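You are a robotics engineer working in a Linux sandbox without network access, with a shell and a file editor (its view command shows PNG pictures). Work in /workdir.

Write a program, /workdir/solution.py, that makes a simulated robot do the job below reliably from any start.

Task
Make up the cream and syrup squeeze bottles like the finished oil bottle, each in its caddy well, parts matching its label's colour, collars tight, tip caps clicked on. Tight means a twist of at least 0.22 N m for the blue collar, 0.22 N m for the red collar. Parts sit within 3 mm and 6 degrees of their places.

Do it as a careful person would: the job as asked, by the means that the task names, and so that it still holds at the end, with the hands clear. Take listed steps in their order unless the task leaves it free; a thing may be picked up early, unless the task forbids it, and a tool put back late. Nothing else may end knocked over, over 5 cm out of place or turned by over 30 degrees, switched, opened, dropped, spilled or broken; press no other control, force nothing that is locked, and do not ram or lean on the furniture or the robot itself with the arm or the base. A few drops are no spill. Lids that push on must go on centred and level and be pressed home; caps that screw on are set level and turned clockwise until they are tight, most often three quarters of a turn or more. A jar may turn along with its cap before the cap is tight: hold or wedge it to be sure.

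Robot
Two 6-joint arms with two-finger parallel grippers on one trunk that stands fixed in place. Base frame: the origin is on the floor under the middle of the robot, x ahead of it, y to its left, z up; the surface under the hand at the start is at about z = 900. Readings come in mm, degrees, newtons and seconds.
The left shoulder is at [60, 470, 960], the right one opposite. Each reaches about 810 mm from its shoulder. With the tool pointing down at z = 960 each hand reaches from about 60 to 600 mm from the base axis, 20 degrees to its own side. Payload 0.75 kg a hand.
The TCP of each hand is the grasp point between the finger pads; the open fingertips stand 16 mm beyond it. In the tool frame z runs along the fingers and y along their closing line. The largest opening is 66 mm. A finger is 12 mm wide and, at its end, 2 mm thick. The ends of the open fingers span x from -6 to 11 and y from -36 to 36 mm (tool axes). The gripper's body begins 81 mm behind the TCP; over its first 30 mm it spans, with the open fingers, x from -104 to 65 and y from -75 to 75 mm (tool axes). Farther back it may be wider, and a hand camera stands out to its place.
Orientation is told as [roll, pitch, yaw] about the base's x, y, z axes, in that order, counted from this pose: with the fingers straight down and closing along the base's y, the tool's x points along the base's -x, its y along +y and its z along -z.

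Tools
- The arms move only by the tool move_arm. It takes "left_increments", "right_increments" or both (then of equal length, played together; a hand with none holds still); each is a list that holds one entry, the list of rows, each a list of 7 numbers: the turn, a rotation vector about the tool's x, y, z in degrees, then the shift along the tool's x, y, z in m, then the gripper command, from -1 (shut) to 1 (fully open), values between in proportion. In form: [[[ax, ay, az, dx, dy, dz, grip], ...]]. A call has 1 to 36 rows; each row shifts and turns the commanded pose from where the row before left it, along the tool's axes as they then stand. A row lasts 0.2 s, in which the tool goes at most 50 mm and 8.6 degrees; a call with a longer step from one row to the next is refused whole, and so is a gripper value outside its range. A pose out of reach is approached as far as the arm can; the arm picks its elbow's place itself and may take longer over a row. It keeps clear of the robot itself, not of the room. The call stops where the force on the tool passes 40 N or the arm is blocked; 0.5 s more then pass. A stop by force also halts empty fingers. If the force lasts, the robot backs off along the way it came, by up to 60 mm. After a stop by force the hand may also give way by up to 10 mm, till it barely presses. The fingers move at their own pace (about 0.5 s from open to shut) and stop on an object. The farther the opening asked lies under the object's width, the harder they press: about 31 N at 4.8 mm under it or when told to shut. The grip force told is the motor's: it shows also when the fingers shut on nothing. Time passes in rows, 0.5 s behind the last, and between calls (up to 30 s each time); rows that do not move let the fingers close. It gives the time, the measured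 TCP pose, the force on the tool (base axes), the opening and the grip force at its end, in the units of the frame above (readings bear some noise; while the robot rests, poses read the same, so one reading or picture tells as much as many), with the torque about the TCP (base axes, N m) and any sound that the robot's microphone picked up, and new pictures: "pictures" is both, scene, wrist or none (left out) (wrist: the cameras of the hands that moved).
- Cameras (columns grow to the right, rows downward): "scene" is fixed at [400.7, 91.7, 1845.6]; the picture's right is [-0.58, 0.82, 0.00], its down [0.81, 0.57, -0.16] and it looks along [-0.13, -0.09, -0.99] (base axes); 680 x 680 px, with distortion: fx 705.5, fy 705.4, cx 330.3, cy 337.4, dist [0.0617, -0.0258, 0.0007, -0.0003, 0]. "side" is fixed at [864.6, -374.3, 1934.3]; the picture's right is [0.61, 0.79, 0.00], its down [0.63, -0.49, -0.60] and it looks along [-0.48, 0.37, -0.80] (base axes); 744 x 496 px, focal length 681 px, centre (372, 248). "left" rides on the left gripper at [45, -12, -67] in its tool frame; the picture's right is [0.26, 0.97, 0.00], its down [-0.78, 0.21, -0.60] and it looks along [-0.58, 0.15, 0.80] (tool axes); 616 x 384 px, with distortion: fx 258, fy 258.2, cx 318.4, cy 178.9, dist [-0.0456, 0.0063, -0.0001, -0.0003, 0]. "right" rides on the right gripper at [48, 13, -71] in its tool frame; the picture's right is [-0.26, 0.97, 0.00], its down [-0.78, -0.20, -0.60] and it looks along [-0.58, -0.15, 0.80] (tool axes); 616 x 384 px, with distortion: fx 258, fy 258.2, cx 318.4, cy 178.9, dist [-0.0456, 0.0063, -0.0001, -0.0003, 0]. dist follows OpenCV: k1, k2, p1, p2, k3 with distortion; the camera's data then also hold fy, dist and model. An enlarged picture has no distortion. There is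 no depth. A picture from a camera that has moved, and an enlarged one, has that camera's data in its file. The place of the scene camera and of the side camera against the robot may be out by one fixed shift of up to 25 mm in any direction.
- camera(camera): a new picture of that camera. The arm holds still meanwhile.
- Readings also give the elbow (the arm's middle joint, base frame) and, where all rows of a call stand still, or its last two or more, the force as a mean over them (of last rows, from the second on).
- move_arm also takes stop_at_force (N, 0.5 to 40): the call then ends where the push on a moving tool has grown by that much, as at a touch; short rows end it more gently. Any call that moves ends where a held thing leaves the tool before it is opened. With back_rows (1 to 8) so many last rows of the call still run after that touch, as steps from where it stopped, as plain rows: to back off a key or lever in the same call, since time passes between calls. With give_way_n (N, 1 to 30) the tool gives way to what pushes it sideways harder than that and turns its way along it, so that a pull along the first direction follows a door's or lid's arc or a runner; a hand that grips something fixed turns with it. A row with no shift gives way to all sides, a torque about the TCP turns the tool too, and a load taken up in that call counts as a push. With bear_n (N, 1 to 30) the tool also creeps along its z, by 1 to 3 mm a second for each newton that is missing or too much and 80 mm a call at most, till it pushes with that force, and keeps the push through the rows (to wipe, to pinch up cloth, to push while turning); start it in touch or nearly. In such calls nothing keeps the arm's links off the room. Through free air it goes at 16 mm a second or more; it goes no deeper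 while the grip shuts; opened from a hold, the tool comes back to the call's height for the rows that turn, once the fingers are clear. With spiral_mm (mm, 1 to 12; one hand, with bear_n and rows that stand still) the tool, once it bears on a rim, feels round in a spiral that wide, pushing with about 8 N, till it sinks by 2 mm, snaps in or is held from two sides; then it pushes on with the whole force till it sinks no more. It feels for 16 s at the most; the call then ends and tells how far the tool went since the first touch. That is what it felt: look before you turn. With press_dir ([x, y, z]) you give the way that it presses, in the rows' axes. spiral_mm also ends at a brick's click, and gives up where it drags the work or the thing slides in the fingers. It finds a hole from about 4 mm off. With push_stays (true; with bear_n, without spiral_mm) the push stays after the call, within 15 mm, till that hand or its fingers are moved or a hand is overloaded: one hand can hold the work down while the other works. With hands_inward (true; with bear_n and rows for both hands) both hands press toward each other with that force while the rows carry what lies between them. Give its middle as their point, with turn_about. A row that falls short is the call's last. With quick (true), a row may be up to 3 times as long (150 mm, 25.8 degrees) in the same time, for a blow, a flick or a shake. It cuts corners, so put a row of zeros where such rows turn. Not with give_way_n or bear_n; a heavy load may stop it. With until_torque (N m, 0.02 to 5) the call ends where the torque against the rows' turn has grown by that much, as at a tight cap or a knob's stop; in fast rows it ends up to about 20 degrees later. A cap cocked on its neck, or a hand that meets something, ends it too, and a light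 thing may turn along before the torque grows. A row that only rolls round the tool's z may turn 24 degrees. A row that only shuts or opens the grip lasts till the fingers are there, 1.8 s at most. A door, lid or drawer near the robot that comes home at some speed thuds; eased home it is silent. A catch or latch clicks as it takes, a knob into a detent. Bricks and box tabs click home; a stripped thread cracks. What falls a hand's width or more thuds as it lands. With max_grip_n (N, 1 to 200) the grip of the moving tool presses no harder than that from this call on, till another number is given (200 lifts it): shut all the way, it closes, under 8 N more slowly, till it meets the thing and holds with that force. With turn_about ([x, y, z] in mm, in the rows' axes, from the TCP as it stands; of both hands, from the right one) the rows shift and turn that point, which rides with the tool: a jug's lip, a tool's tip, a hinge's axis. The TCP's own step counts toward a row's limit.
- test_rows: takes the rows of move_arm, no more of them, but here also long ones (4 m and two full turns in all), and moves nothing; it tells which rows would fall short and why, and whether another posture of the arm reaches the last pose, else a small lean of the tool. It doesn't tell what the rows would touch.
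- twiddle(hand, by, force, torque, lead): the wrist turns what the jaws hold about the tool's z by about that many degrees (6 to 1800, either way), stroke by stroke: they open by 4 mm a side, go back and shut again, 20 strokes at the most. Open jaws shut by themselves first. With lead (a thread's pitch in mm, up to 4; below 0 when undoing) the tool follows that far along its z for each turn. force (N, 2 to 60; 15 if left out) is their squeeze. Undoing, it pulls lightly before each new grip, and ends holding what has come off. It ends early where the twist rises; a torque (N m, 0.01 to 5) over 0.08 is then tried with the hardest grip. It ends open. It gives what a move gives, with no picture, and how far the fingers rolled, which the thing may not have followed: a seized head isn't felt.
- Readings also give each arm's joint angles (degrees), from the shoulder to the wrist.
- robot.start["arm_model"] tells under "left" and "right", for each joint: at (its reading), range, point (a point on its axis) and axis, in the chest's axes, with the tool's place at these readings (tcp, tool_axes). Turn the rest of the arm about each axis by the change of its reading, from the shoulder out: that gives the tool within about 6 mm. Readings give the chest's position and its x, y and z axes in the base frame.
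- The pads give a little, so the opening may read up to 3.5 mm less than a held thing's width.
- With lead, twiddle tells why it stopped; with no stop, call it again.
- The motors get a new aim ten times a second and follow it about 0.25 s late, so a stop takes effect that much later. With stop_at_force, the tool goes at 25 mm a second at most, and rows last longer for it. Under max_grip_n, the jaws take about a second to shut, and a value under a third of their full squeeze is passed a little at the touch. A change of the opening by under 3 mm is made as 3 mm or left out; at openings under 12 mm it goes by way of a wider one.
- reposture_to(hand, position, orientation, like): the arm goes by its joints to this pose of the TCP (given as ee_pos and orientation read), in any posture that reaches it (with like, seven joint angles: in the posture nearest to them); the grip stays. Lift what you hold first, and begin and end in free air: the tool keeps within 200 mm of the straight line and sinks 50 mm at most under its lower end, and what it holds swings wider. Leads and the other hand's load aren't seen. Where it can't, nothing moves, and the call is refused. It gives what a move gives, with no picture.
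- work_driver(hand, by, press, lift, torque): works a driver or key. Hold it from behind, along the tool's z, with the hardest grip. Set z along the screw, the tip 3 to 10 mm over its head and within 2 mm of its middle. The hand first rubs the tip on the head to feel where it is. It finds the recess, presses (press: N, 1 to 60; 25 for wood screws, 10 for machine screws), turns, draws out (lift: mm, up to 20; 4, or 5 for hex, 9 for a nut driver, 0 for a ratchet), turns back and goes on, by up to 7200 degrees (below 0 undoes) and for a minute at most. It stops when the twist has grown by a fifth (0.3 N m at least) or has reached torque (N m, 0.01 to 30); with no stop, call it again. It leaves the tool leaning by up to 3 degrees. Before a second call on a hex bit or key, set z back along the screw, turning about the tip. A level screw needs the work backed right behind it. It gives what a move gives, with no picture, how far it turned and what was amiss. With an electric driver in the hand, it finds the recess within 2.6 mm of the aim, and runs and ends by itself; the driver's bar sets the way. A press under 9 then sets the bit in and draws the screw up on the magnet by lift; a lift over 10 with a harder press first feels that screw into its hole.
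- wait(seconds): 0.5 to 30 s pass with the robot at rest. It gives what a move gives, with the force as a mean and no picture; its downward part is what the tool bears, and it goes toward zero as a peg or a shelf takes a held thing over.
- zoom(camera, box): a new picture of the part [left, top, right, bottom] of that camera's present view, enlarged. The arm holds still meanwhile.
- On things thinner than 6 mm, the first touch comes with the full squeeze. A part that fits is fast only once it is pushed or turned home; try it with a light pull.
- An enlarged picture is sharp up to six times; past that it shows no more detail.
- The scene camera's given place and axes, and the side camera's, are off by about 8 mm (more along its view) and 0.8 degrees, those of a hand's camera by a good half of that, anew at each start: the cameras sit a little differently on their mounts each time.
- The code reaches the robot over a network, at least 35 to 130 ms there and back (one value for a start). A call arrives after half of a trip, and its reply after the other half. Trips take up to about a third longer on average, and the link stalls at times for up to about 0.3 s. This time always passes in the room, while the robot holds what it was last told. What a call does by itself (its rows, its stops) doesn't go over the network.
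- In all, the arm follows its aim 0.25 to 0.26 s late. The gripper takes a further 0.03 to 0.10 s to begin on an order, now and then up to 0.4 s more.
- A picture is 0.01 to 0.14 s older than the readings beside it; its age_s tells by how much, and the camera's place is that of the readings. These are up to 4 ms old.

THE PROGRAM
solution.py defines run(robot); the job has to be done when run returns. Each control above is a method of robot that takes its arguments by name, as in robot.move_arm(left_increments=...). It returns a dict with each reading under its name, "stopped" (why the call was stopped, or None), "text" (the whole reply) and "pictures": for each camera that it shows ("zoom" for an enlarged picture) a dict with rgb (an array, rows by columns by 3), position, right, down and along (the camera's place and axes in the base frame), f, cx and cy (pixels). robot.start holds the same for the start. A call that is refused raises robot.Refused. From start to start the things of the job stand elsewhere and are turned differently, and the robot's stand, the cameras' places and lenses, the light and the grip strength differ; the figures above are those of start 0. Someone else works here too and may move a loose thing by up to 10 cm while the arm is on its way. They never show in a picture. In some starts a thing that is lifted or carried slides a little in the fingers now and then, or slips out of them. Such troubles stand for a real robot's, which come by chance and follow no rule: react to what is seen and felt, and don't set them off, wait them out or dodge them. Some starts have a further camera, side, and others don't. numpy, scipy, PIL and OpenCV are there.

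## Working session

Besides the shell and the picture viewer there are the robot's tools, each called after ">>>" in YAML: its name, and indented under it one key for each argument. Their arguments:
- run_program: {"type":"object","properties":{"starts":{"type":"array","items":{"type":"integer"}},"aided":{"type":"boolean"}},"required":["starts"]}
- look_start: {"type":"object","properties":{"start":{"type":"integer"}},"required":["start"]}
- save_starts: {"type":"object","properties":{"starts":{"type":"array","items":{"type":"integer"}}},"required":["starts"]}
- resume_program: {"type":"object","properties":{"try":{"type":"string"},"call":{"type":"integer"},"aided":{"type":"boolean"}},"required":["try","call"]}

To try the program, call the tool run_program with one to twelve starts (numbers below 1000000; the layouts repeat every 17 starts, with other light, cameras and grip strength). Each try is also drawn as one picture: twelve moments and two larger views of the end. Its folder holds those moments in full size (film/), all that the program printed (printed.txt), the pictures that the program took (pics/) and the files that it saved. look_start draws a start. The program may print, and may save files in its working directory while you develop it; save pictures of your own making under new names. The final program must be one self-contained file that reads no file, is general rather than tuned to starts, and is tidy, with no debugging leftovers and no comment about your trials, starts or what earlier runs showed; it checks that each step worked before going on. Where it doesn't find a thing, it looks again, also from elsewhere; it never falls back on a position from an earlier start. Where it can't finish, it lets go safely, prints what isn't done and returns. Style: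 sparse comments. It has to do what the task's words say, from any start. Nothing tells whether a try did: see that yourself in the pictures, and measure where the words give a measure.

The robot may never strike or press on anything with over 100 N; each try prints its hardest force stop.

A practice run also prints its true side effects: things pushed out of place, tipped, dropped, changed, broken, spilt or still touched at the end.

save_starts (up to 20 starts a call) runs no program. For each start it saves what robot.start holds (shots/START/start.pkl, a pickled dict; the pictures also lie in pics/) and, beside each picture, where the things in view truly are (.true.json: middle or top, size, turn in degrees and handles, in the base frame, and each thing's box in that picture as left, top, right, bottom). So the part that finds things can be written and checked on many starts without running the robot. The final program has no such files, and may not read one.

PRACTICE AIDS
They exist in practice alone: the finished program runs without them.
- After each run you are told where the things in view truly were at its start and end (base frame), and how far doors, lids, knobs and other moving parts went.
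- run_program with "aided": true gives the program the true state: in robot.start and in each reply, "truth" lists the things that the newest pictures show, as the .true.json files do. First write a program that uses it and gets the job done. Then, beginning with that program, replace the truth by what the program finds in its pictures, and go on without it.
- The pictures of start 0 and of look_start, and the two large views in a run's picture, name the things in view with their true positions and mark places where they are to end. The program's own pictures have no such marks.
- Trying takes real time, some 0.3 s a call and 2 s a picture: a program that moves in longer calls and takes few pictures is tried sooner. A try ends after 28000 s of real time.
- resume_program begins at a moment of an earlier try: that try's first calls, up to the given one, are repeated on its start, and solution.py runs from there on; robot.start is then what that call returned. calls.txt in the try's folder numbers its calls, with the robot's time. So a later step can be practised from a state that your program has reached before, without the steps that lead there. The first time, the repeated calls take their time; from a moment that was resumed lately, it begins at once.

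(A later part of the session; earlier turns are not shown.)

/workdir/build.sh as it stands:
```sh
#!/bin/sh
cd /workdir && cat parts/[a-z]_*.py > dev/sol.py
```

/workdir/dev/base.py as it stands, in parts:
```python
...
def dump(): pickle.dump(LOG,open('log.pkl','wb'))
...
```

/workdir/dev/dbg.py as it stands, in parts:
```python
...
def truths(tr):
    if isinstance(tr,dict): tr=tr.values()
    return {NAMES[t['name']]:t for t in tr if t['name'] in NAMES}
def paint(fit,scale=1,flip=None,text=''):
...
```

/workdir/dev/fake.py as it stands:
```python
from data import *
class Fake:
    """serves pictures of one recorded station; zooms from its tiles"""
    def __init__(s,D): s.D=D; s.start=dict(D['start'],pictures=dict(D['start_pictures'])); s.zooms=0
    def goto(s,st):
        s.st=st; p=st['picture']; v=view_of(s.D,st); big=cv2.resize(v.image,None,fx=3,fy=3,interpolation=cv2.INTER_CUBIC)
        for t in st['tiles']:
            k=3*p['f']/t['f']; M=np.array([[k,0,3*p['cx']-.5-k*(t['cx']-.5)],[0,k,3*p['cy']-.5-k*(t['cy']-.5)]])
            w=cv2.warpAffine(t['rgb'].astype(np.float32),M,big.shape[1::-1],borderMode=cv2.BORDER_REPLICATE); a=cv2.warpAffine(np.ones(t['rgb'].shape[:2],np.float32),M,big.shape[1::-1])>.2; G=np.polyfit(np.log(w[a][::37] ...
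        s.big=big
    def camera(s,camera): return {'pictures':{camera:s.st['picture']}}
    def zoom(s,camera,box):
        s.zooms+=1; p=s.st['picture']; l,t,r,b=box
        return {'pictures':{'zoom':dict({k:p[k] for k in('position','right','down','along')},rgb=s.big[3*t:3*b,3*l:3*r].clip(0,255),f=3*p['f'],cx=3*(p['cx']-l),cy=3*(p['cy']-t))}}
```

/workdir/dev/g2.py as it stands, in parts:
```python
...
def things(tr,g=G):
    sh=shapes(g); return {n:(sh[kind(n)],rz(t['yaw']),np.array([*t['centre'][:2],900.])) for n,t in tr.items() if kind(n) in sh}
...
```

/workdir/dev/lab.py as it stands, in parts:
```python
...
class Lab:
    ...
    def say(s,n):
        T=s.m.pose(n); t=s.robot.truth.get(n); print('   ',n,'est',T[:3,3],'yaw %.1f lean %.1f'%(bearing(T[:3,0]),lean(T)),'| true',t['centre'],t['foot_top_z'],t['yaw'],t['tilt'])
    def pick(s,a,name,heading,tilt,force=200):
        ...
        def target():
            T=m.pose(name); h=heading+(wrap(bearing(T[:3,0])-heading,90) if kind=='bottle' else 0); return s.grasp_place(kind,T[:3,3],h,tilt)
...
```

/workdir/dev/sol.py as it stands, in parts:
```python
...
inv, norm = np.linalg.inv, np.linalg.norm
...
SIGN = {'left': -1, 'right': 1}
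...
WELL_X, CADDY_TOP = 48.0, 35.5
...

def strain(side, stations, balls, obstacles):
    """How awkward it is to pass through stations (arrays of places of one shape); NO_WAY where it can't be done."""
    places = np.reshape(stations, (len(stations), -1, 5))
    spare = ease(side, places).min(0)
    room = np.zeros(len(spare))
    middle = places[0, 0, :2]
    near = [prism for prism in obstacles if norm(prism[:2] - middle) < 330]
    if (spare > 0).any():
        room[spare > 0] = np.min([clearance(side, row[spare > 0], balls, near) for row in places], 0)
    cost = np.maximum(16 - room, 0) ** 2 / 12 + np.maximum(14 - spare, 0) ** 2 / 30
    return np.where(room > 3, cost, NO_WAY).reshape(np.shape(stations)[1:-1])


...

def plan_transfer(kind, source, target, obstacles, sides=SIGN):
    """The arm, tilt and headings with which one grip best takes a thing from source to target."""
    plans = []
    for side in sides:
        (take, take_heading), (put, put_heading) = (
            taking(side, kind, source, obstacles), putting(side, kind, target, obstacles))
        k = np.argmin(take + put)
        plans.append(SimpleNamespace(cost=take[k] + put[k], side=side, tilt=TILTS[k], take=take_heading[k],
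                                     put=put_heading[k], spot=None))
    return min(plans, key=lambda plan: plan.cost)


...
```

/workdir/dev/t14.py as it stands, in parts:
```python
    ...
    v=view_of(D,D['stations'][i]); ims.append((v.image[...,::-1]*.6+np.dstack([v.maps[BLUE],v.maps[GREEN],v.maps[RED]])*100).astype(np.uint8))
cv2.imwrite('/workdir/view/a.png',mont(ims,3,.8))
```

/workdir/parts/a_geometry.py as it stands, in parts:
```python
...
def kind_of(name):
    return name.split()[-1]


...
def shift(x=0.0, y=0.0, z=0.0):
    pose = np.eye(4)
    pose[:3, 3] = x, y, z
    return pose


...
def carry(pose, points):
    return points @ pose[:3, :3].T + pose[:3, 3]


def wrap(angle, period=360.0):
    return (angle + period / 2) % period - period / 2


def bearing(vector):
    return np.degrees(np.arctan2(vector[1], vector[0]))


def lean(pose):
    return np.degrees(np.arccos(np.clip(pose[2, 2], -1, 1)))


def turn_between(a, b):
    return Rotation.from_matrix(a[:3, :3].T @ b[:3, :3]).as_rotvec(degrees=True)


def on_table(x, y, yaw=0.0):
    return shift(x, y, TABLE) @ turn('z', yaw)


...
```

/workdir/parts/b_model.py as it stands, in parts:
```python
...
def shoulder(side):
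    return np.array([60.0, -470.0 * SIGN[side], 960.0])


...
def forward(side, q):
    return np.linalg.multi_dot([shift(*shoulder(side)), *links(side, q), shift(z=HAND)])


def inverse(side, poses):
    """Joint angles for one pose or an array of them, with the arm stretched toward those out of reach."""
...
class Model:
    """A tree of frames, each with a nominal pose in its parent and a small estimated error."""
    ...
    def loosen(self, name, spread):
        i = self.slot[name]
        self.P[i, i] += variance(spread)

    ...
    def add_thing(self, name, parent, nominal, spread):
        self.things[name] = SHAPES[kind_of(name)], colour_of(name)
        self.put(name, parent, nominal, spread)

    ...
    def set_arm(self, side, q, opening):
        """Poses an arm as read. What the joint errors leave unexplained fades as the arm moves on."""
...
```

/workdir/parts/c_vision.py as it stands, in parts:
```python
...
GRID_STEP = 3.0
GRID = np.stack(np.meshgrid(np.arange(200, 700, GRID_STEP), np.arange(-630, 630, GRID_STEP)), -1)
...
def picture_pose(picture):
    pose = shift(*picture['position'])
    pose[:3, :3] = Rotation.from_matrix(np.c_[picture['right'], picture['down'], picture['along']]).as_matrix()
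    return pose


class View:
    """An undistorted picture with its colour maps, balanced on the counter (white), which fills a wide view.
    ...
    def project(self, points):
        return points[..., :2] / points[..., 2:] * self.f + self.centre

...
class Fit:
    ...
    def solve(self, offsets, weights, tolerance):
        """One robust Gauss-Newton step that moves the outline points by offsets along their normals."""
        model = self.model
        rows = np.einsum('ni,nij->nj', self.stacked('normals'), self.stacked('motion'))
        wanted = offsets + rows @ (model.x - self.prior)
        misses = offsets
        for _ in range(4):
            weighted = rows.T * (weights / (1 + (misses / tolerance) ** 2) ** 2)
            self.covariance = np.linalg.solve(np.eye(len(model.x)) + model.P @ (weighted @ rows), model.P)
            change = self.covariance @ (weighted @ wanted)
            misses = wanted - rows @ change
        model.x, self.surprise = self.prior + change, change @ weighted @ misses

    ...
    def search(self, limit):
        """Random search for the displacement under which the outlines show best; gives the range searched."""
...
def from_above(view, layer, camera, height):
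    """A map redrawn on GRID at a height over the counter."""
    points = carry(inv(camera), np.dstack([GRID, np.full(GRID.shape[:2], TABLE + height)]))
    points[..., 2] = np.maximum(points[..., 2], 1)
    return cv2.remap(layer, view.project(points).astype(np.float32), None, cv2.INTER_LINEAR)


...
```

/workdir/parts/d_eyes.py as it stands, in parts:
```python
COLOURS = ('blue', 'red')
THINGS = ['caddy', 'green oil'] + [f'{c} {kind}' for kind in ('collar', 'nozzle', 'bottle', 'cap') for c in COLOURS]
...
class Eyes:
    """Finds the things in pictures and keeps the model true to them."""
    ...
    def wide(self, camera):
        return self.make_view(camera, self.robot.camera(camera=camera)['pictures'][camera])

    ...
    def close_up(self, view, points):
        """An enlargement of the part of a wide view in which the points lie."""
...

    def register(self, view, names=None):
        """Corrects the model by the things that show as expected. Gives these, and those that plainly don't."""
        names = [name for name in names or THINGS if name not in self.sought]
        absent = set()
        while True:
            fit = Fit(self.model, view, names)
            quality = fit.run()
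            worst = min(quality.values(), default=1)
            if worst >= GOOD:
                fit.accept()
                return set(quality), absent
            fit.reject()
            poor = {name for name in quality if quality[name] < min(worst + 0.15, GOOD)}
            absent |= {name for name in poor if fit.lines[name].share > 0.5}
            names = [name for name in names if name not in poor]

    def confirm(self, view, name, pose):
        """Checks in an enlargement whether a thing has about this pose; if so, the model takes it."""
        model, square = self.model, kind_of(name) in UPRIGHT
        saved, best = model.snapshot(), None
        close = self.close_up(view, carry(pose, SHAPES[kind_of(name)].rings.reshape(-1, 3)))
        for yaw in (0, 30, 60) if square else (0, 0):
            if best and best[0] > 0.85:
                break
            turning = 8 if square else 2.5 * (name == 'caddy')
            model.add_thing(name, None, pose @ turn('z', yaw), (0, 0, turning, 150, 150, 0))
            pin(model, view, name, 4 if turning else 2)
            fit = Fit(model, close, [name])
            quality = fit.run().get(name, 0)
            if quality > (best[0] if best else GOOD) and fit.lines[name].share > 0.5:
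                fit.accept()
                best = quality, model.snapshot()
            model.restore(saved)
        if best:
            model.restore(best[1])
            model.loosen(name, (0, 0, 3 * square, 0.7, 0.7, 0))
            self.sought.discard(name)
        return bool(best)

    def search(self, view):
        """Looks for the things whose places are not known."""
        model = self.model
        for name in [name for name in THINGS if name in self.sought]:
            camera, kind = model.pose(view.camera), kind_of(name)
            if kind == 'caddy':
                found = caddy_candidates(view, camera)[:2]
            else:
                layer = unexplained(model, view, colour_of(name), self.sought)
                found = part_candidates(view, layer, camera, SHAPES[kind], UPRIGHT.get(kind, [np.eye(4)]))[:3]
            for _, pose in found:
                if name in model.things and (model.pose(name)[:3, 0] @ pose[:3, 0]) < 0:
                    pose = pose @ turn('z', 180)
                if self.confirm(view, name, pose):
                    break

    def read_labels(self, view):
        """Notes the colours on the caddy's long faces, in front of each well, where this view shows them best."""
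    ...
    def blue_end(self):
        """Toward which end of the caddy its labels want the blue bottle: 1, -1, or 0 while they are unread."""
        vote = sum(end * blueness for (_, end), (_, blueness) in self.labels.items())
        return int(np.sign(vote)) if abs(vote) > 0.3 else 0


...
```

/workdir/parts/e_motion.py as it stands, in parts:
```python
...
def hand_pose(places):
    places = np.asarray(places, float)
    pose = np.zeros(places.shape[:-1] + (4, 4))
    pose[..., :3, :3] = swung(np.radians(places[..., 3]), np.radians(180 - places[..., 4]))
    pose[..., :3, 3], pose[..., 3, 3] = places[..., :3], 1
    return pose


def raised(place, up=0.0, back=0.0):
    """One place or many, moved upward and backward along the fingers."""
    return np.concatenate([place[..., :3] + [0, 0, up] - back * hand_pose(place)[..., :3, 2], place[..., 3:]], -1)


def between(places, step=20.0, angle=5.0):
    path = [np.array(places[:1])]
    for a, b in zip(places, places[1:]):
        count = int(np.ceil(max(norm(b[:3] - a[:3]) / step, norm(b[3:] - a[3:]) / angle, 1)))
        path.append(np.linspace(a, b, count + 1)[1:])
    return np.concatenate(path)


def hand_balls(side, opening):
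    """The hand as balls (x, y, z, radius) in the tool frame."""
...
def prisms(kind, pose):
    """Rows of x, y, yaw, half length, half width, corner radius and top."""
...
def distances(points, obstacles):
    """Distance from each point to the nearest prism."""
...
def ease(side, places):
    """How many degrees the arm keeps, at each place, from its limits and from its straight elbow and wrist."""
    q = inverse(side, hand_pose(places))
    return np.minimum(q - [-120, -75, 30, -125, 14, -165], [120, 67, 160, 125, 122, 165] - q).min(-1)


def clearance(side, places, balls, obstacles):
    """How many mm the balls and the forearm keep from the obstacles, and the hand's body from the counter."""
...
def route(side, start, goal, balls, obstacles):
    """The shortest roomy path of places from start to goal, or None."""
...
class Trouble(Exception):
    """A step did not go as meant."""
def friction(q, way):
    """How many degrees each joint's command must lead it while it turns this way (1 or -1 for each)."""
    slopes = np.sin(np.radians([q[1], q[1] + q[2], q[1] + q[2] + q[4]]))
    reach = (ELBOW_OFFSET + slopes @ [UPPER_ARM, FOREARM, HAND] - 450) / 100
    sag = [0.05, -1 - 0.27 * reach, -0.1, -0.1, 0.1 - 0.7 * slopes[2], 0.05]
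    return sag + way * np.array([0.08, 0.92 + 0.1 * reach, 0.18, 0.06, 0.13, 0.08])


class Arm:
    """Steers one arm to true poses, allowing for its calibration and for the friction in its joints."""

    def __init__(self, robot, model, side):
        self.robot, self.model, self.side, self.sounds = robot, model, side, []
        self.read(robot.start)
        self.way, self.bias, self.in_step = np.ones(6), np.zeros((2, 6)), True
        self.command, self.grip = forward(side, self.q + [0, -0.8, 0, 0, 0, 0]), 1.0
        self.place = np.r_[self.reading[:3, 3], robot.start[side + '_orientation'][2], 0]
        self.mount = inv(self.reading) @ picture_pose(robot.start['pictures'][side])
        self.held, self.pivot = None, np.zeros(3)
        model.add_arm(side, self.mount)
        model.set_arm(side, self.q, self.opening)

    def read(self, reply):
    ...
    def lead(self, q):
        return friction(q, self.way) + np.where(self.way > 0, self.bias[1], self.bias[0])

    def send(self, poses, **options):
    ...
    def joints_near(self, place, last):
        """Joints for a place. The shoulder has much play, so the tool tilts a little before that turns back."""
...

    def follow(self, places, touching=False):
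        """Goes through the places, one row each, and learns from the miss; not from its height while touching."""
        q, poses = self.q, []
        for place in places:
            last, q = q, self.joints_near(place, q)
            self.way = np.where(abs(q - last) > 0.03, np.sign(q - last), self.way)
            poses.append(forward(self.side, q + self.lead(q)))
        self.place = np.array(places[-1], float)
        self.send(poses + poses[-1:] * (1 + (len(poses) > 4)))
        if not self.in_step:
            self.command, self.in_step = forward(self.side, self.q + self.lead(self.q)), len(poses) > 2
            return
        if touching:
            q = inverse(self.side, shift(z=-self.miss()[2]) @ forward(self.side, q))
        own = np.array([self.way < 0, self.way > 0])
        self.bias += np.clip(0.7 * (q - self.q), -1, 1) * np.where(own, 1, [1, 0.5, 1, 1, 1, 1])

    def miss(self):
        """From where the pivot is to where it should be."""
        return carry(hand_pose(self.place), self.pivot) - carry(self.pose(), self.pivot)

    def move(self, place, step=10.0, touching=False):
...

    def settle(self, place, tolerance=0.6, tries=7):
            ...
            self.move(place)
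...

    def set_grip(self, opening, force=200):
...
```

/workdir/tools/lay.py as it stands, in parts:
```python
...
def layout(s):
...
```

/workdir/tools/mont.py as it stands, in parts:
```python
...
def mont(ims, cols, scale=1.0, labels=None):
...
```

```bash
cd /workdir; cat > parts/f_plan.py <<'E'


# ---------------------------------------------------------------- planning

PARTS = ('bottle', 'nozzle', 'collar', 'cap')
# The height of the seat in the part below; over the seat, where the part is clear and where its narrow fit begins.
FIT = {kind: SimpleNamespace(seat=seat, clear=clear, entry=entry) for kind, seat, clear, entry in [
    ('bottle', 8.0, 28, 28), ('nozzle', 115.2, 9, 9), ('collar', 118.9, 46, 10), ('cap', 36.6, 13, 13)]}
COLLAR_TIGHT, PITCH = 113.1, 3.0
PAD = np.array([1.5, 0, 10.5])
TILTS = np.array([21, 28, 35, 42, 49, 56, 63.0])
NO_WAY = 1000.0


def make_grip(height, width, force=200, yaw=None, cost=0):
    """A way to hold a thing; yaw is the hand's heading against the sides of a square one."""
    return SimpleNamespace(height=height, width=width, opening=min(width + 23, 66), force=force, yaw=yaw, cost=cost)


GRIPS = {'nozzle': [make_grip(22, 15)], 'collar': [make_grip(11.5, 37.3)], 'cap': [make_grip(12.5, 13.8)],
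         'bottle': [make_grip(78.5, 46.8, 18, 0)] + [make_grip(118, 27.6, 200, yaw, 30) for yaw in range(0, 90, 15)]}


def seat_of(name, blue_end):
    """The thing in which a part belongs, and its pose there."""
    colour, kind = name.split()
    if kind == 'bottle':
        return 'caddy', shift(WELL_X * (blue_end if colour == 'blue' else -blue_end), 0, FIT[kind].seat)
    return colour + (' nozzle' if kind == 'cap' else ' bottle'), shift(z=FIT[kind].seat)


def obstacles_of(poses, but=None):
    return [prism for name, pose in poses.items() if name != but for prism in prisms(kind_of(name), pose)]


def grip_places(grip, pose, headings, tilts):
    """Places at which the pads hold a standing thing, at the headings nearest to these that suit its sides."""
    if grip.yaw is not None:
        headings = headings + wrap(bearing(pose[:3, 0]) + grip.yaw - headings, 90)
    places = np.stack(np.broadcast_arrays(0.0, 0.0, 0.0, headings, tilts), -1)
    places[..., :3] = carry(pose, np.array([0, 0, grip.height])) - hand_pose(places)[..., :3, :3] @ PAD
    return places


def strain(side, places, moves, opening, obstacles):
    """How awkward each place is, with its (up, back) displacements; NO_WAY where it can't be done."""
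    stations = np.array([raised(places, *move).reshape(-1, 5) for move in moves])
    spare = ease(side, stations).min(0)
    room, balls = np.zeros(len(spare)), hand_balls(side, opening)
    near = [prism for prism in obstacles if norm(prism[:2] - stations[0, 0, :2]) < 330]
    if (spare > 0).any():
        room[spare > 0] = np.min([clearance(side, row[spare > 0], balls, near) for row in stations], 0)
    cost = np.maximum(16 - room, 0) ** 2 / 12 + np.maximum(14 - spare, 0) ** 2 / 30
    return np.where(room > 3, cost, NO_WAY).reshape(places.shape[:-1])


WAY_IN = [(0, 0), (0, 22), (0, 45)]


def best_headings(side, grip, pose, lift, obstacles):
    """For each tilt, the cost and heading of the best grip on a thing that is lifted from or lowered to pose."""
    radial = bearing(pose[:3, 3] - shoulder(side))
    turns = np.arange(-84, 85, 12.0) if grip.yaw is None else np.array([-90.0, 0, 90])
    places = grip_places(grip, pose, radial + turns, TILTS[:, None])
    cost = strain(side, places, WAY_IN + [(lift, 0)], grip.opening, obstacles) + ((places[..., 3] - radial) / 45) ** 2
    return cost.min(1) + ((TILTS - 34) / 14) ** 2, places[0, cost.argmin(1), 3]


def plan_transfer(kind, source, target, obstacles):
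    """The arm, grip, tilt and headings with which a thing is best taken from source to target."""
    best = SimpleNamespace(cost=np.inf)
    for grip, side in itertools.product(GRIPS[kind], SIGN):
        if grip.cost < best.cost:
            take, take_heading = best_headings(side, grip, source, 25, obstacles)
            put, put_heading = best_headings(side, grip, target, FIT[kind].clear + 14, obstacles)
            k = np.argmin(take + put)
            plan = SimpleNamespace(cost=take[k] + put[k] + grip.cost, side=side, grip=grip, tilt=TILTS[k],
                                   take=take_heading[k], put=put_heading[k], spot=None)
            best = min(best, plan, key=lambda plan: plan.cost)
    return best


def plan_relay(kind, source, target, obstacles, later, spots):
    """A transfer to the spot from which the target is best reached among the later obstacles."""
    best = SimpleNamespace(cost=NO_WAY)
    for spot in spots:
        pose = on_table(*spot, bearing(spot - shoulder('left' if spot[1] > 0 else 'right')[:2]))
        if best.cost > 25 and distances(pose[:3, 3], obstacles) > 42:
            plan = plan_transfer(kind, source, pose, obstacles)
            if plan.cost + 15 < best.cost:
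                plan.cost, plan.spot = plan.cost + 15 + plan_transfer(kind, pose, target, later).cost, pose
                best = min(best, plan, key=lambda plan: plan.cost)
    return best


def plan_move(kind, source, target, obstacles, spots):
    """A transfer to the target or, where two are easier than one, to a spot on the counter."""
    best = plan_transfer(kind, source, target, obstacles)
    if best.cost > 35:
        best = min(best, plan_relay(kind, source, target, obstacles, obstacles, spots), key=lambda plan: plan.cost)
    return best


STROKE_OPENING = 52


def plan_strokes(pose, obstacles):
    """The arm, tilt and headings, from first to last, for the longest easy strokes on a collar."""
    best = SimpleNamespace(cost=NO_WAY)
    for side in SIGN:
        headings = bearing(pose[:3, 3] - shoulder(side)) + np.arange(90, -91, -10.0)
        places = grip_places(GRIPS['collar'][0], pose, headings, TILTS[:, None])
        cost = strain(side, places, [(0, 0), (COLLAR_TIGHT - FIT['collar'].seat, 0)], STROKE_OPENING, obstacles)
        way_in = strain(side, places, WAY_IN, STROKE_OPENING, obstacles)
        for k, (i, j) in itertools.product(range(len(TILTS)), itertools.combinations(range(len(headings)), 2)):
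            total = (cost[k, i:j + 1].max() + way_in[k, i:j + 1].min() + 70 / (j - i) + ((TILTS[k] - 34) / 14) ** 2
                     + abs(i + j - 18) / 8)
            if 2 <= j - i <= 10 and total < best.cost:
                best = SimpleNamespace(cost=total, side=side, tilt=TILTS[k], first=headings[i], last=headings[j],
                                       entry=headings[i + way_in[k, i:j + 1].argmin()])
    return best


def plan_job(poses, blue_end, spots):
    """The easiest order of the parts, those that it would shut in, and the poses of all things at the end."""
    plans = []
    for first, second in (COLOURS, COLOURS[::-1]):
        for position in (4, 1):
            order = [f'{first} {kind}' for kind in PARTS] + [f'{second} {kind}' for kind in PARTS[1:]]
            order.insert(position, second + ' bottle')
            total, blocked, later = 0, [], dict(poses)
            for name in order:
                parent, seat = seat_of(name, blue_end)
                kind, obstacles = kind_of(name), obstacles_of(later, name)
                later[name] = later[parent] @ seat
                cost = plan_move(kind, poses[name], later[name], obstacles, spots[:6]).cost
                if cost > 60 and kind != 'bottle':
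                    blocked.append(name)
                    cost = 60
                total += cost + (plan_strokes(later[name], obstacles).cost if kind == 'collar' else 0)
            plans.append((total, order, blocked, later))
    return min(plans, key=lambda plan: plan[0])[1:]
E
cat > parts/g_job.py <<'E'


# ---------------------------------------------------------------- the job

PARK = (230, 450, 1160, 0, 10)
STATIONS = [(210, 270, 1160, -20, 30), (260, 90, 1135, 5, 30), (420, 340, 1160, -80, 25)]
ANYTHING = (500, 0, 0, 250, 600, 1, 1075)


def mirrored(side, place):
    """A place of the left hand, for either hand."""
    return np.array(place, float) * [1, -SIGN[side], 1, -SIGN[side], 1]


class Hands:
    """Moves the arms, one at a time, among the things that the eyes keep track of."""

    def __init__(self, robot):
        self.model = Model()
        self.arms = {side: Arm(robot, self.model, side) for side in SIGN}
        self.eyes = Eyes(robot, self.model, self.arms)
        self.surveyed = False

    def poses(self):
        held = [arm.held for arm in self.arms.values()]
        return {name: self.model.pose(name) for name in THINGS if name in self.model.things and name not in held}

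    def obstacles(self, but=None):
        return obstacles_of(self.poses(), but) + [ANYTHING] * (not self.surveyed)

    def balls(self, arm):
        balls = hand_balls(arm.side, arm.opening)
        if arm.held:
            points = carry(self.model.local(arm.held), self.model.things[arm.held][0].rings[:, ::4].reshape(-1, 3))
            balls = np.r_[balls, np.pad(points, ((0, 0), (0, 1)))]
        return balls

    def roomy(self, arm, place, room=12):
        return ease(arm.side, place) > 2 and clearance(arm.side, place[None], self.balls(arm), self.obstacles()) > room

    def travel(self, arm, goal):
        corners = route(arm.side, arm.place, goal, self.balls(arm), self.obstacles())
        if corners is None:
            raise Trouble('there is no free way for the arm')
        arm.follow(between(corners, 18 if arm.held else 25)[1:])

    def park(self, *but):
        for side, arm in self.arms.items():
            if side not in but and norm(arm.place - mirrored(side, PARK)) > 1:
                self.travel(arm, mirrored(side, PARK))

    def use(self, side):
        self.park(side)
        return self.arms[side]

    def look(self, arm, *needed):
        """Corrects the model by the hand's camera, and looks anew for loose things that are not in their places."""
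        model, eyes = self.model, self.eyes
        view = eyes.wide(arm.side)
        seen, absent = eyes.register(view)
        for name in THINGS:
            if name not in seen and name not in eyes.sought and (name in absent or name in needed):
                if eyes.check(view, name):
                    seen.add(name)
                elif model.parent[name] is None:
                    eyes.sought.add(name)
        seen |= eyes.search(view)
        for name in set(needed) - seen:
            raise Trouble(f'the {name} does not show where it should')
        return view

    def reach(self, arm, name, place, opening):
        """Brings the open fingers around a thing, looking on the way; place() tells where they belong."""
        arm.set_grip(opening)
        arm.pivot = PAD
        for back in (120, 85):
            if self.roomy(arm, raised(place(), back=back)):
                self.travel(arm, raised(place(), back=back))
                self.look(arm)
                break
        for _ in range(3):
            if name in self.eyes.sought or strain(arm.side, place(), WAY_IN, opening, self.obstacles(name)) >= NO_WAY:
                break
            self.travel(arm, raised(place(), back=45))
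            self.model.loosen(name, (0, 0, 0, 0.5, 0.5, 0))
            self.look(arm, name)
            if norm(raised(place(), back=45) - arm.place) < 8:
                for back in (20, 8):
                    arm.move(raised(place(), back=back))
                return arm.settle(place(), 1.0, 3)
        raise Trouble(f'the {name} is no longer within easy reach')

    def take(self, arm, name, plan):
        model, grip = self.model, plan.grip
        self.reach(arm, name, lambda: grip_places(grip, model.pose(name), plan.take, plan.tilt), grip.opening)
        arm.set_grip(0, grip.force)
        if abs(arm.opening - grip.width) > 2.5:
            raise Trouble(f'the fingers did not close on the {name}')
        local = inv(arm.pose()) @ model.pose(name)
        local[1, 3] -= carry(local, np.array([0, 0, grip.height]))[1]
        model.add_thing(name, arm.side + ' tool', local, (2, 2, 2 * (grip.yaw is not None), 1.5, 1.5, 1.5))
        arm.held = name
        arm.move(raised(arm.place, 25), 6)
        self.look(arm, name)

    def aim(self, arm, pose, heading):
        """The place near this heading at which the held thing stands upright at pose."""
        local = self.model.local(arm.held)
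        place = np.array([0, 0, 0, heading, np.degrees(np.arctan2(-local[0, 2], -local[2, 2]))])
        if kind_of(arm.held) == 'bottle':
            place[3] += wrap(bearing(pose[:3, 0]) - bearing((hand_pose(place) @ local)[:3, 0]), 90)
        place[:3] = pose[:3, 3] - (hand_pose(place) @ local)[:3, 3]
        return place

    def watch_held(self, arm, slide, *needed):
        """Looks at the held thing, which may have slid by about so many mm or degrees."""
        self.model.loosen(arm.held, slide * np.array([1, 1, kind_of(arm.held) == 'bottle', 0.7, 0.7, 0.7]))
        self.look(arm, arm.held, *needed)

    def lower(self, arm, heading, parent, seat):
        """Carries the held part to its seat and lowers it in; gives the places by their height over the seat."""
        model, name = self.model, arm.held
        clear, entry = (FIT[kind_of(name)].clear, FIT[kind_of(name)].entry) if parent else (6, 2)

        def over(height):
            return self.aim(arm, model.pose(parent) @ seat @ shift(z=height), heading)

        arm.pivot = model.local(name)[:3, 3]
        if self.roomy(arm, raised(over(clear + 14), back=50), 8):
            self.travel(arm, raised(over(clear + 14), back=50))
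            self.watch_held(arm, 2)
        for _ in range(3):
            self.travel(arm, over(clear + 14))
            self.watch_held(arm, 1, *[parent] * bool(parent))
            arm.move(over(clear + 8), 6)
            arm.move(over(entry + 5), 6)
            self.watch_held(arm, 0.3)
            arm.settle(over(entry + 2.5))
            for height in np.linspace(entry + 2.5, -1, 2 + entry // 8 + 1)[1:]:
                arm.move(over(height), 4, touching=True)
            self.watch_held(arm, 1.5)
            off = inv(model.pose(parent) @ seat) @ model.pose(name)
            if norm(off[:2, 3]) < 3 and off[2, 3] < 3.5 and lean(off) < 6:
                return over
            arm.move(raised(arm.place, clear + 14), 6)
        raise Trouble(f'the {name} does not go into its seat')

    def release(self, arm, opening):
        arm.set_grip(opening)
        arm.held, arm.pivot = None, PAD
        arm.move(raised(arm.place, 2, 10))
        arm.move(raised(arm.place, 3, 35))

    def press(self, arm, over):
        """Presses the held cap down until it clicks; tells whether it did."""
        arm.sounds.clear()
        for depth in np.arange(3, 24, 2):
            arm.move(over(-depth), touching=True)
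            if any('snap' in sound or 'click' in sound for sound in arm.sounds) or arm.force[2] > 30:
                break
        arm.move(over(-1.5))
        return any('snap' in sound or 'click' in sound for sound in arm.sounds)

    def tighten(self, name):
        """Screws a collar down in strokes until the twist, over that of an empty stroke, has risen well."""
        model, grip = self.model, GRIPS['collar'][0]
        plan = plan_strokes(model.pose(name), self.obstacles(name))
        if plan.cost >= NO_WAY:
            raise Trouble(f'there is no room to turn the {name}')
        arm, headings = self.use(plan.side), np.arange(plan.first, plan.last - 1, -5)

        def place(heading, sink=0.0):
            return raised(grip_places(grip, model.pose(name), heading, plan.tilt), -sink)

        def wind(heading):
            arm.follow([place(angle) for angle in np.linspace(arm.place[3], heading, 2 + len(headings) // 2)[1:]])
            model.loosen(model.parent[name], (0.5, 0.5, 0.5, 0.3, 0.3, 0))
            model.loosen(name, (0.5, 0.5, 0, 0.2, 0.2, 0.5))
            self.look(arm, name)
            arm.settle(place(heading), 1.0, 2)

        self.reach(arm, name, lambda: place(plan.entry), STROKE_OPENING)
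        wind(plan.first)
        idle = []
        for heading in headings[1:]:
            arm.follow([place(heading)], learn=False)
            idle.append(arm.torque[2])
        self.look(arm, name)
        for _ in range(int(1500 / (plan.first - plan.last))):
            wind(plan.first)
            arm.set_grip(0)
            twists = []
            for heading, rest in zip(headings[1:], idle):
                arm.follow([place(heading, 1 + PITCH * (plan.first - heading) / 360)], learn=False)
                twists.append(arm.torque[2] - rest)
                tight = twists[-1] > 0.4 or len(twists) > 4 and min(twists[-5:]) > 0.17
                if tight:
                    break
            model.nominal[name] = model.nominal[name] @ shift(z=-PITCH * (plan.first - heading) / 360)
            arm.follow([place(heading + 5 * tight)], learn=False)
            arm.set_grip(STROKE_OPENING)
            if tight:
                break
        model.loosen('caddy', (0, 0, 1, 0.7, 0.7, 0))
        wind(plan.entry)
        self.release(arm, STROKE_OPENING)
        if not tight or model.local(name)[2, 3] > COLLAR_TIGHT + 1.5:
            raise Trouble(f'the {name} does not screw down')


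class Job(Hands):
    def __init__(self, robot):
        super().__init__(robot)
        self.spots, self.done = [], set()

    def survey(self):
        eyes = self.eyes
        self.park()
        for camera in eyes.fixed:
            view = eyes.wide(camera)
            eyes.register(view)
            eyes.search(view)
            eyes.read_labels(view)
            if camera == 'scene':
                overhead = view
        for side, arm in self.arms.items():
            self.use(side)
            for k, station in enumerate(STATIONS):
                self.travel(arm, mirrored(side, station))
                view = eyes.wide(side)
                eyes.register(view, [f'{side} finger {sign}' for sign in (-1, 1)])
                eyes.register(view)
                eyes.search(view)
                eyes.read_labels(view)
        eyes.register(overhead)
        self.spots = bare_spots(overhead, self.model.pose('scene'))
        self.surveyed = True

    def transfer(self, name, plan):
        """Takes a part to its seat or to the plan's spot."""
        model, arm, kind = self.model, self.use(plan.side), kind_of(name)
        parent, seat = seat_of(name, self.eyes.blue_end()) if plan.spot is None else (None, plan.spot)
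        self.take(arm, name, plan)
        over = self.lower(arm, plan.put, parent, seat)
        clicked = parent and kind == 'cap' and self.press(arm, over)
        if parent:
            model.loosen(parent, (0, 0, 0.5, 0.5, 0.5, 0) if kind == 'bottle' else (0.7, 0.7, 0.7, 0.3, 0.3, 0))
            model.add_thing(name, parent, seat, (1.5, 1.5, 1.5 * (kind == 'bottle'), 0.8, 0.8, 1.5))
        else:
            pose = model.pose(name)
            model.add_thing(name, None, on_table(*pose[:2, 3], bearing(pose[:3, 0])), (0, 0, 3 * (kind == 'bottle'), 2, 2, 0))
        self.release(arm, plan.grip.opening)
        self.look(arm, name)
        if clicked:
            self.done.add(name)

    def fit(self, name):
        model = self.model
        parent, seat = seat_of(name, self.eyes.blue_end())
        while model.parent[name] != parent:
            plan = plan_move(kind_of(name), model.pose(name), model.pose(parent) @ seat, self.obstacles(name), self.spots)
            if plan.cost >= NO_WAY:
                raise Trouble(f'no hand can bring the {name} to its seat')
            self.transfer(name, plan)
        if kind_of(name) == 'collar':
            self.tighten(name)
        self.done.add(name)

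    def work(self):
        self.survey()
        order, blocked, later = plan_job(self.poses(), self.eyes.blue_end(), self.spots)
        for name in blocked:
            plan = plan_relay(kind_of(name), self.model.pose(name), later[name], self.obstacles(name),
                              obstacles_of(later, name), self.spots)
            if plan.cost < NO_WAY:
                self.transfer(name, plan)
        for name in order:
            self.fit(name)
        self.park()


def run(robot):
    Job(robot).work()
E
python3 - <<'E'
p='/workdir/parts/e_motion.py'; s=open(p).read()
s=s.replace("""        self.way, self.bias, self.in_step = np.ones(6), np.zeros((2, 6)), True
""","""        self.way, self.bias, self.trim, self.in_step = np.ones(6), np.zeros((2, 6)), np.zeros(6), True
""")
s=s.replace("""        return friction(q, self.way) + np.where(self.way > 0, self.bias[1], self.bias[0])
""","""        return friction(q, self.way) + np.where(self.way > 0, self.bias[1], self.bias[0]) + self.trim
""")
a=s.index("    def follow(self"); b=s.index("    def miss(self)")
s=s[:a]+'''    def follow(self, places, touching=False, learn=True):
        """Goes through the places, one row each, and learns from the miss.

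        While touching, the height is left to the touch, and what is learnt holds only as long as that lasts.
        """
        q, poses = self.q, []
        self.trim *= touching
        for place in places:
            last, q = q, self.joints_near(place, q)
            self.way = np.where(abs(q - last) > 0.03, np.sign(q - last), self.way)
            poses.append(forward(self.side, q + self.lead(q)))
        self.place = np.array(places[-1], float)
        self.send(poses + poses[-1:] * (1 + (len(poses) > 4)))
        if not self.in_step:
            self.command, self.in_step = forward(self.side, self.q + self.lead(self.q)), len(poses) > 2
        elif touching:
            q = inverse(self.side, shift(z=-self.miss()[2]) @ forward(self.side, q))
            self.trim += np.clip(0.7 * (q - self.q), -1, 1)
        elif learn:
            own = np.array([self.way < 0, self.way > 0])
            self.bias += np.clip(0.7 * (q - self.q), -1, 1) * np.where(own, 1, [1, 0.5, 1, 1, 1, 1])

'''+s[b:]
open(p,'w').write(s)

p='/workdir/parts/d_eyes.py'; s=open(p).read()
s=s.replace('''    def confirm(self, view''','''    def check(self, view, name):
        """Whether a thing shows as expected in an enlargement."""
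        return name in self.register(self.close_up(view, self.points(name)), [name])[0]

    def confirm(self, view''')
s=s.replace('''        """Looks for the things whose places are not known."""
        model = self.model
        for name in [name for name in THINGS if name in self.sought]:
''','''        """Looks for the things whose places are not known; gives those found."""
        model, wanted = self.model, [name for name in THINGS if name in self.sought]
        for name in wanted:
''')
s=s.replace('''                if self.confirm(view, name, pose):
                    break
''','''                if self.confirm(view, name, pose):
                    break
        return set(wanted) - self.sought
''')
open(p,'w').write(s)
p='/workdir/parts/c_vision.py'; s=open(p).read()
s+='''

def bare_spots(view, camera):
    """Well separated spots on bare counter, those nearest to the middle of the work first."""
    bare = from_above(view, 1 - view.maps[1:].max(0), camera, 0) > 0.6
    room = cv2.distanceTransform(np.pad(np.uint8(bare), 1), cv2.DIST_L2, 3)[1:-1, 1:-1] * GRID_STEP
    merit, spots = np.minimum(room, 70) - norm((GRID - [370, 0]) * [0.3, 0.1], axis=2), []
    merit[room < 35] = -np.inf
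    while merit.max() > -np.inf and len(spots) < 20:
        spots.append(GRID.reshape(-1, 2)[merit.argmax()])
        merit[norm(GRID - spots[-1], axis=2) < 50] = -np.inf
    return spots
'''
open(p,'w').write(s)
E
cat > dev/hook.py <<'E'
"""dev logging around the real program"""
from dbg import *
import traceback,re
V=dict(moves=True)
class Rec:
    def __init__(s,robot): s.r=robot; s.start=robot.start; s.Refused=robot.Refused; s.n=0; s.truth={}; s.log=[]; s.t=0; s.pics=0; s.note(robot.start)
    def note(s,r):
        if r.get('truth'): s.truth.update(truths(r['truth']))
        s.t=r.get('time_s',s.t); s.pics+=len(r.get('pictures',{}))
    def __getattr__(s,k):
        if k.startswith('__'): raise AttributeError(k)
        f=getattr(s.r,k)
        def g(**kw):
            r=f(**kw); s.n+=1; s.note(r); s.log.append((k,kw,{a:b for a,b in r.items() if a!='pictures'}))
            t=r.get('text','')
            if r.get('stopped') or 'heard' in t: say('!! stopped=%s'%r.get('stopped'),'|',' '.join(l for l in t.split('\n') if not l.startswith(('left_','right_','chest','time_s')))[:400])
            return r
        return g
R=None; LOGF=None; K=[0]; LAST=[None]
def say(*a,loud=False):
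    line='[%d %.0fs] '%(R.n,R.t)+' '.join(map(str,a)); LOGF.write(line+'\n'); LOGF.flush()
    if loud: print(line)
def short(n): w=n.split(); return w[0][0]+w[-1][:3]
def patch(cls,name):
    def deco(f):
        old=getattr(cls,name); setattr(cls,name,lambda *a,**k:f(old,*a,**k))
    return deco
@patch(Fit,'run')
def _(old,f):
    q=old(f); f.q=q; LAST[0]=f; return q
@patch(Eyes,'register')
def _(old,e,view,names=None):
    m=e.model
    if view.arm: m.set_arm(view.camera,*view.arm)
    rel=lambda:{n:(inv(m.pose(view.camera))@m.pose(n))[:3,3] for n in THINGS if n in m.things}
    b=rel(); seen,absent=old(e,view,names); a=rel(); f=LAST[0]; K[0]+=1
    say('  pic%d %s'%(K[0],view.camera),' '.join('%s:%.2f/%.1f'%(short(n),q,norm(a[n]-b[n]) if n in a else 0) for n,q in f.q.items()),'S%.0f'%getattr(f,'surprise',0),'ABSENT %s'%absent if absent else '')
    cv2.imwrite('dbg/%03d.jpg'%K[0],paint(f,text='%d'%K[0])); return seen,absent
@patch(Eyes,'confirm')
def _(old,e,view,name,pose,*a,**k):
    ok=old(e,view,name,pose,*a,**k); K[0]+=1; f=LAST[0]; say('  pic%d confirm'%K[0],view.camera,name,pose[:3,3],ok,'%.2f'%f.q.get(name,0)); cv2.imwrite('dbg/%03d.jpg'%K[0],paint(f,text='%d'%K[0])); return ok
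@patch(Arm,'follow')
def _(old,a,places,*b,**k):
    old(a,places,*b,**k)
    say('    %s %d'%(a.side[0],len(places)),a.place.round(1),'miss',a.miss(),'turn %.1f'%norm(turn_between(hand_pose(a.place),a.pose())),'F',a.force,'Tz %.2f'%a.torque[2],'w%.1f'%a.opening,''.join('+' if w>0 else '-' for w in a.way),'T' if (b and b[0]) or k.get('touching') else '')
def tr(n):
    t=R.truth.get(n); return '' if not t else 'true %s z%s yaw %.0f tilt %.0f'%(t['centre'][:2],t['foot_top_z'][0],t['yaw'],t['tilt'])
def state(j,n):
    m=j.model; T=m.pose(n); L=m.local(n); say('   ',n,'in',m.parent[n],'local',L[:3,3],'lean %.1f'%lean(L),'| at',T[:3,3],'lean %.1f'%lean(T),'|',tr(n))
@patch(Hands,'look')
def _(old,j,arm,*needed):
    try: return old(j,arm,*needed)
    finally:
        for n in needed: state(j,n)
def save(j,tag):
    rb=j.eyes.robot; holders=[j.eyes,*j.arms.values()]
    for h in holders: h.robot=None
    pickle.dump((j,R.n,R.truth,K[0]),open('ck_%d.pkl'%R.n,'wb'))
    for h in holders: h.robot=rb
    say('== %s (checkpoint %d)'%(tag,R.n),'real %.0fs cpu %.0fs pics %d'%(time.time()-T0,time.process_time(),R.pics))
for nm in('transfer','tighten','fit','survey'):
    def mk(nm):
        @patch(Job,nm)
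        def _(old,j,*a,**k):
            save(j,nm+' '+' '.join(x if isinstance(x,str) else str({p:(round(float(v),1) if isinstance(v,float) else v.height if p=='grip' else v[:2,3] if isinstance(v,np.ndarray) else v) for p,v in vars(x).items()}) if hasattr(x,'cost') else '' for x in a)); return old(j,*a,**k)
    mk(nm)
@patch(Trouble,'__init__')
def _(old,t,*a): old(t,*a); say('TROUBLE',*a,loud=True)
def load(fn):
    j,R.n,tr0,K[0]=pickle.load(open(fn,'rb')); R.truth={**tr0,**R.truth}
    for h in(j.eyes,*j.arms.values()): h.robot=R
    return j
def wrap_run(main=None):
    def run(robot):
        global R,LOGF,T0
        R=Rec(robot); LOGF=open('log.txt','w'); T0=time.time(); os.makedirs('dbg',exist_ok=True)
        try: (main or sol.run)(R)
        except Exception: traceback.print_exc(file=sys.stdout); traceback.print_exc(file=LOGF)
        finally: say('end real %.0fs cpu %.0fs pics %d'%(time.time()-T0,time.process_time(),R.pics),loud=True); pickle.dump(R.log,open('log.pkl','wb'))
    return run
E
cat > solution.py <<'E'
import sys; sys.path.insert(0,'/workdir/dev')
import hook
run=hook.wrap_run()
E
cat > dev/t15.py <<'E'
from fake import *
from lay import layout
ims=[]
for k in map(int,sys.argv[1:]) if sys.argv[1:] else range(17):
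    TR=truths(layout(k)); t0=time.time(); D=load(k); p=D['stations'][0]['picture']; v=View('scene',p); spots=bare_spots(v,picture_pose(p))
    im=v.image.astype(np.uint8)[...,::-1].copy()
    for i,s in enumerate(spots): cv2.putText(im,str(i),tuple(v.project(carry(inv(picture_pose(p)),np.r_[s,900])).astype(int)+[-8,6]),0,.6,(255,0,255),2)
    ims.append(im)
    P={n:on_table(*t['centre'][:2],t['yaw']) for n,t in TR.items()}
    order,blocked,later=plan_job(P,-1,spots); o='%.0fs '%(time.time()-t0)
    for n in blocked:
        p=plan_relay(kind_of(n),P[n],later[n],obstacles_of(P,n),obstacles_of(later,n),spots); o+=' aside %s %.0f'%(n,p.cost)
        if p.cost<NO_WAY: P[n]=p.spot
    for n in order:
        ob=obstacles_of(P,n); p=plan_move(kind_of(n),P[n],later[n],ob,spots); P[n]=later[n]
        o+=' %s%s/%s%d:%.0f%s'%(n[0],n.split()[1][:2],p.side[0],p.tilt,p.cost,('*' if p.spot is not None else '')+('N' if p.grip.cost else ''))
        if 'collar' in n: p=plan_strokes(P[n],ob); o+=' [%s%d %d:%.0f]'%(p.side[0],p.tilt,p.first-p.last,p.cost) if p.cost<NO_WAY else ' [none]'
    print(k,len(spots),o,flush=True)
cv2.imwrite('/workdir/view/a.png',mont(ims[:12],4,.55))
E
./build.sh; timeout 550 python3 dev/t15.py
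```

```text
0 20 11s  rbo/l28:2 bbo/l28:2 rno/l28:8 rco/l35:0 [l28 100:12] rca/l28:1 bno/l28:8 bco/l35:0 [l28 100:12] bca/l42:2
1 20 9s  rbo/r49:4 rno/r42:10 rco/l42:1 [l49 100:14] rca/r42:2 bbo/l35:1 bno/l28:8 bco/l35:0 [l28 100:12] bca/l35:1
2 20 9s  rbo/l42:5 rno/l56:18 rco/l35:0 [l28 100:12] rca/l42:1 bbo/l42:2 bno/l28:8 bco/l28:0 [l21 90:13] bca/l35:1
3 20 8s  rbo/r35:0 rno/r28:8 rco/r35:0 [r42 100:13] rca/r35:1 bbo/l35:2 bno/l35:8 bco/l42:1 [l49 100:14] bca/l42:2
4 20 14s  bbo/l35:1 bno/l35:8 bco/l35:0 [l42 100:13] bca/l35:1 rbo/l42:3 rno/r56:16 rco/r35:15* [l28 100:12] rca/l42:2
5 20 8s  bbo/l35:2 bno/l35:8 bco/l42:1 [l49 100:14] bca/l42:2 rbo/l49:3 rno/l28:8 rco/l42:2 [l28 100:12] rca/l28:1
6 20 10s  bbo/l35:0 bno/l35:9 bco/l35:0 [l42 100:13] bca/l35:1 rbo/r49:3 rno/l49:11 rco/l49:4 [l28 100:12] rca/l28:1
7 20 10s  rbo/r35:2 bbo/l35:1 rno/r35:8 rco/r35:0 [r42 100:13] rca/r35:1 bno/r28:8 bco/l35:1 [l28 100:12] bca/l28:1
8 20 10s  rbo/r35:1 rno/l35:8 rco/r35:0 [r35 100:12] rca/r35:1 bbo/l35:1 bno/l21:11 bco/l35:0 [l28 100:12] bca/l28:1
9 20 9s  bbo/l35:1 rbo/r35:1 bno/l28:8 bco/l35:1 [l28 100:12] bca/l28:1 rno/l35:8 rco/r35:0 [r42 100:13] rca/r35:1
10 20 15s  aside blue collar 20 bbo/r49:5 bno/r49:12 bco/l35:0 [l28 100:12] bca/l35:1 rbo/r35:1 rno/r28:8 rco/r35:0 [r35 100:12] rca/r35:1
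11 20 17s  rbo/r42:2 rno/r42:10 rco/r42:3 [r49 80:16] rca/r42:5 bbo/l35:46*N bno/r28:8 bco/r35:0 [r28 100:12] bca/r35:1
12 20 11s  bbo/l42:2 rbo/r35:1 bno/l35:8 bco/l42:1 [r42 100:14] bca/l42:2 rno/r28:8 rco/r35:0 [r28 100:12] rca/r28:1
13 20 12s  rbo/l49:3 rno/l42:10 rco/l28:5 [l28 100:12] rca/l35:1 bbo/l35:3 bno/l28:8 bco/l35:0 [l28 100:12] bca/l35:1
14 20 12s  bbo/r35:1 rbo/r35:1 bno/r28:8 bco/r35:0 [r28 100:12] bca/r35:1 rno/r28:8 rco/r35:0 [r28 100:12] rca/r28:1
15 20 17s  rbo/r35:2 rno/r28:8 rco/r35:0 [r28 100:12] rca/l21:25* bbo/l35:1 bno/l28:10 bco/l35:0 [l28 100:12] bca/l28:1
16 20 11s  rbo/r35:1 rno/r35:8 rco/l35:1 [l42 100:13] rca/r42:2 bbo/l35:0 bno/l28:8 bco/l35:0 [l28 100:12] bca/l28:1
```

View /workdir/view/a.png

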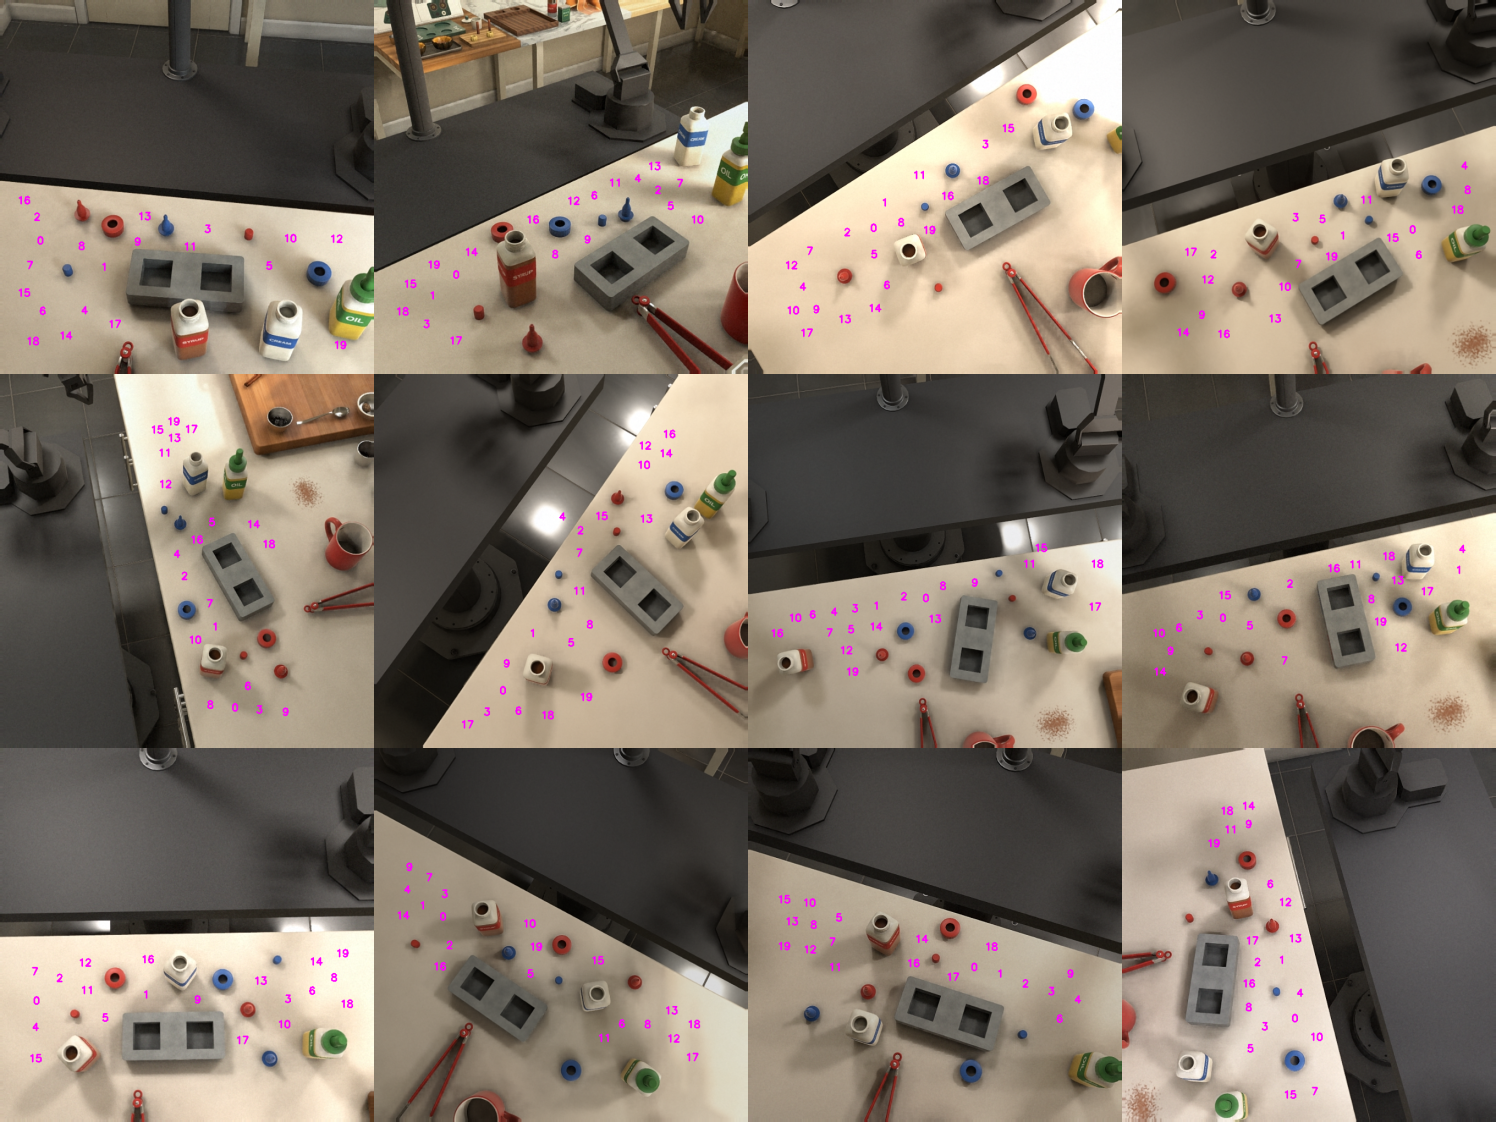

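```bash
cd /workdir; python3 - <<'E'
p='/workdir/parts/c_vision.py'; s=open(p).read()
s=s.replace('''def bare_spots(view, camera):
    """Well separated spots on bare counter, those nearest to the middle of the work first."""''','''def bare_spots(view, camera, front):
    """Well separated spots on bare counter beyond x = front, those nearest to the middle of the work first."""''')
s=s.replace("merit[room < 35] = -np.inf","merit[(room < 35) | (GRID[..., 0] < front)] = -np.inf")
open(p,'w').write(s)
p='/workdir/parts/g_job.py'; s=open(p).read()
s=s.replace("bare_spots(overhead, self.model.pose('scene'))","bare_spots(overhead, self.model.pose('scene'), min(pose[0, 3] for pose in self.poses().values()) + 10)")
open(p,'w').write(s)
E
./build.sh
```

```text
(no output)
```

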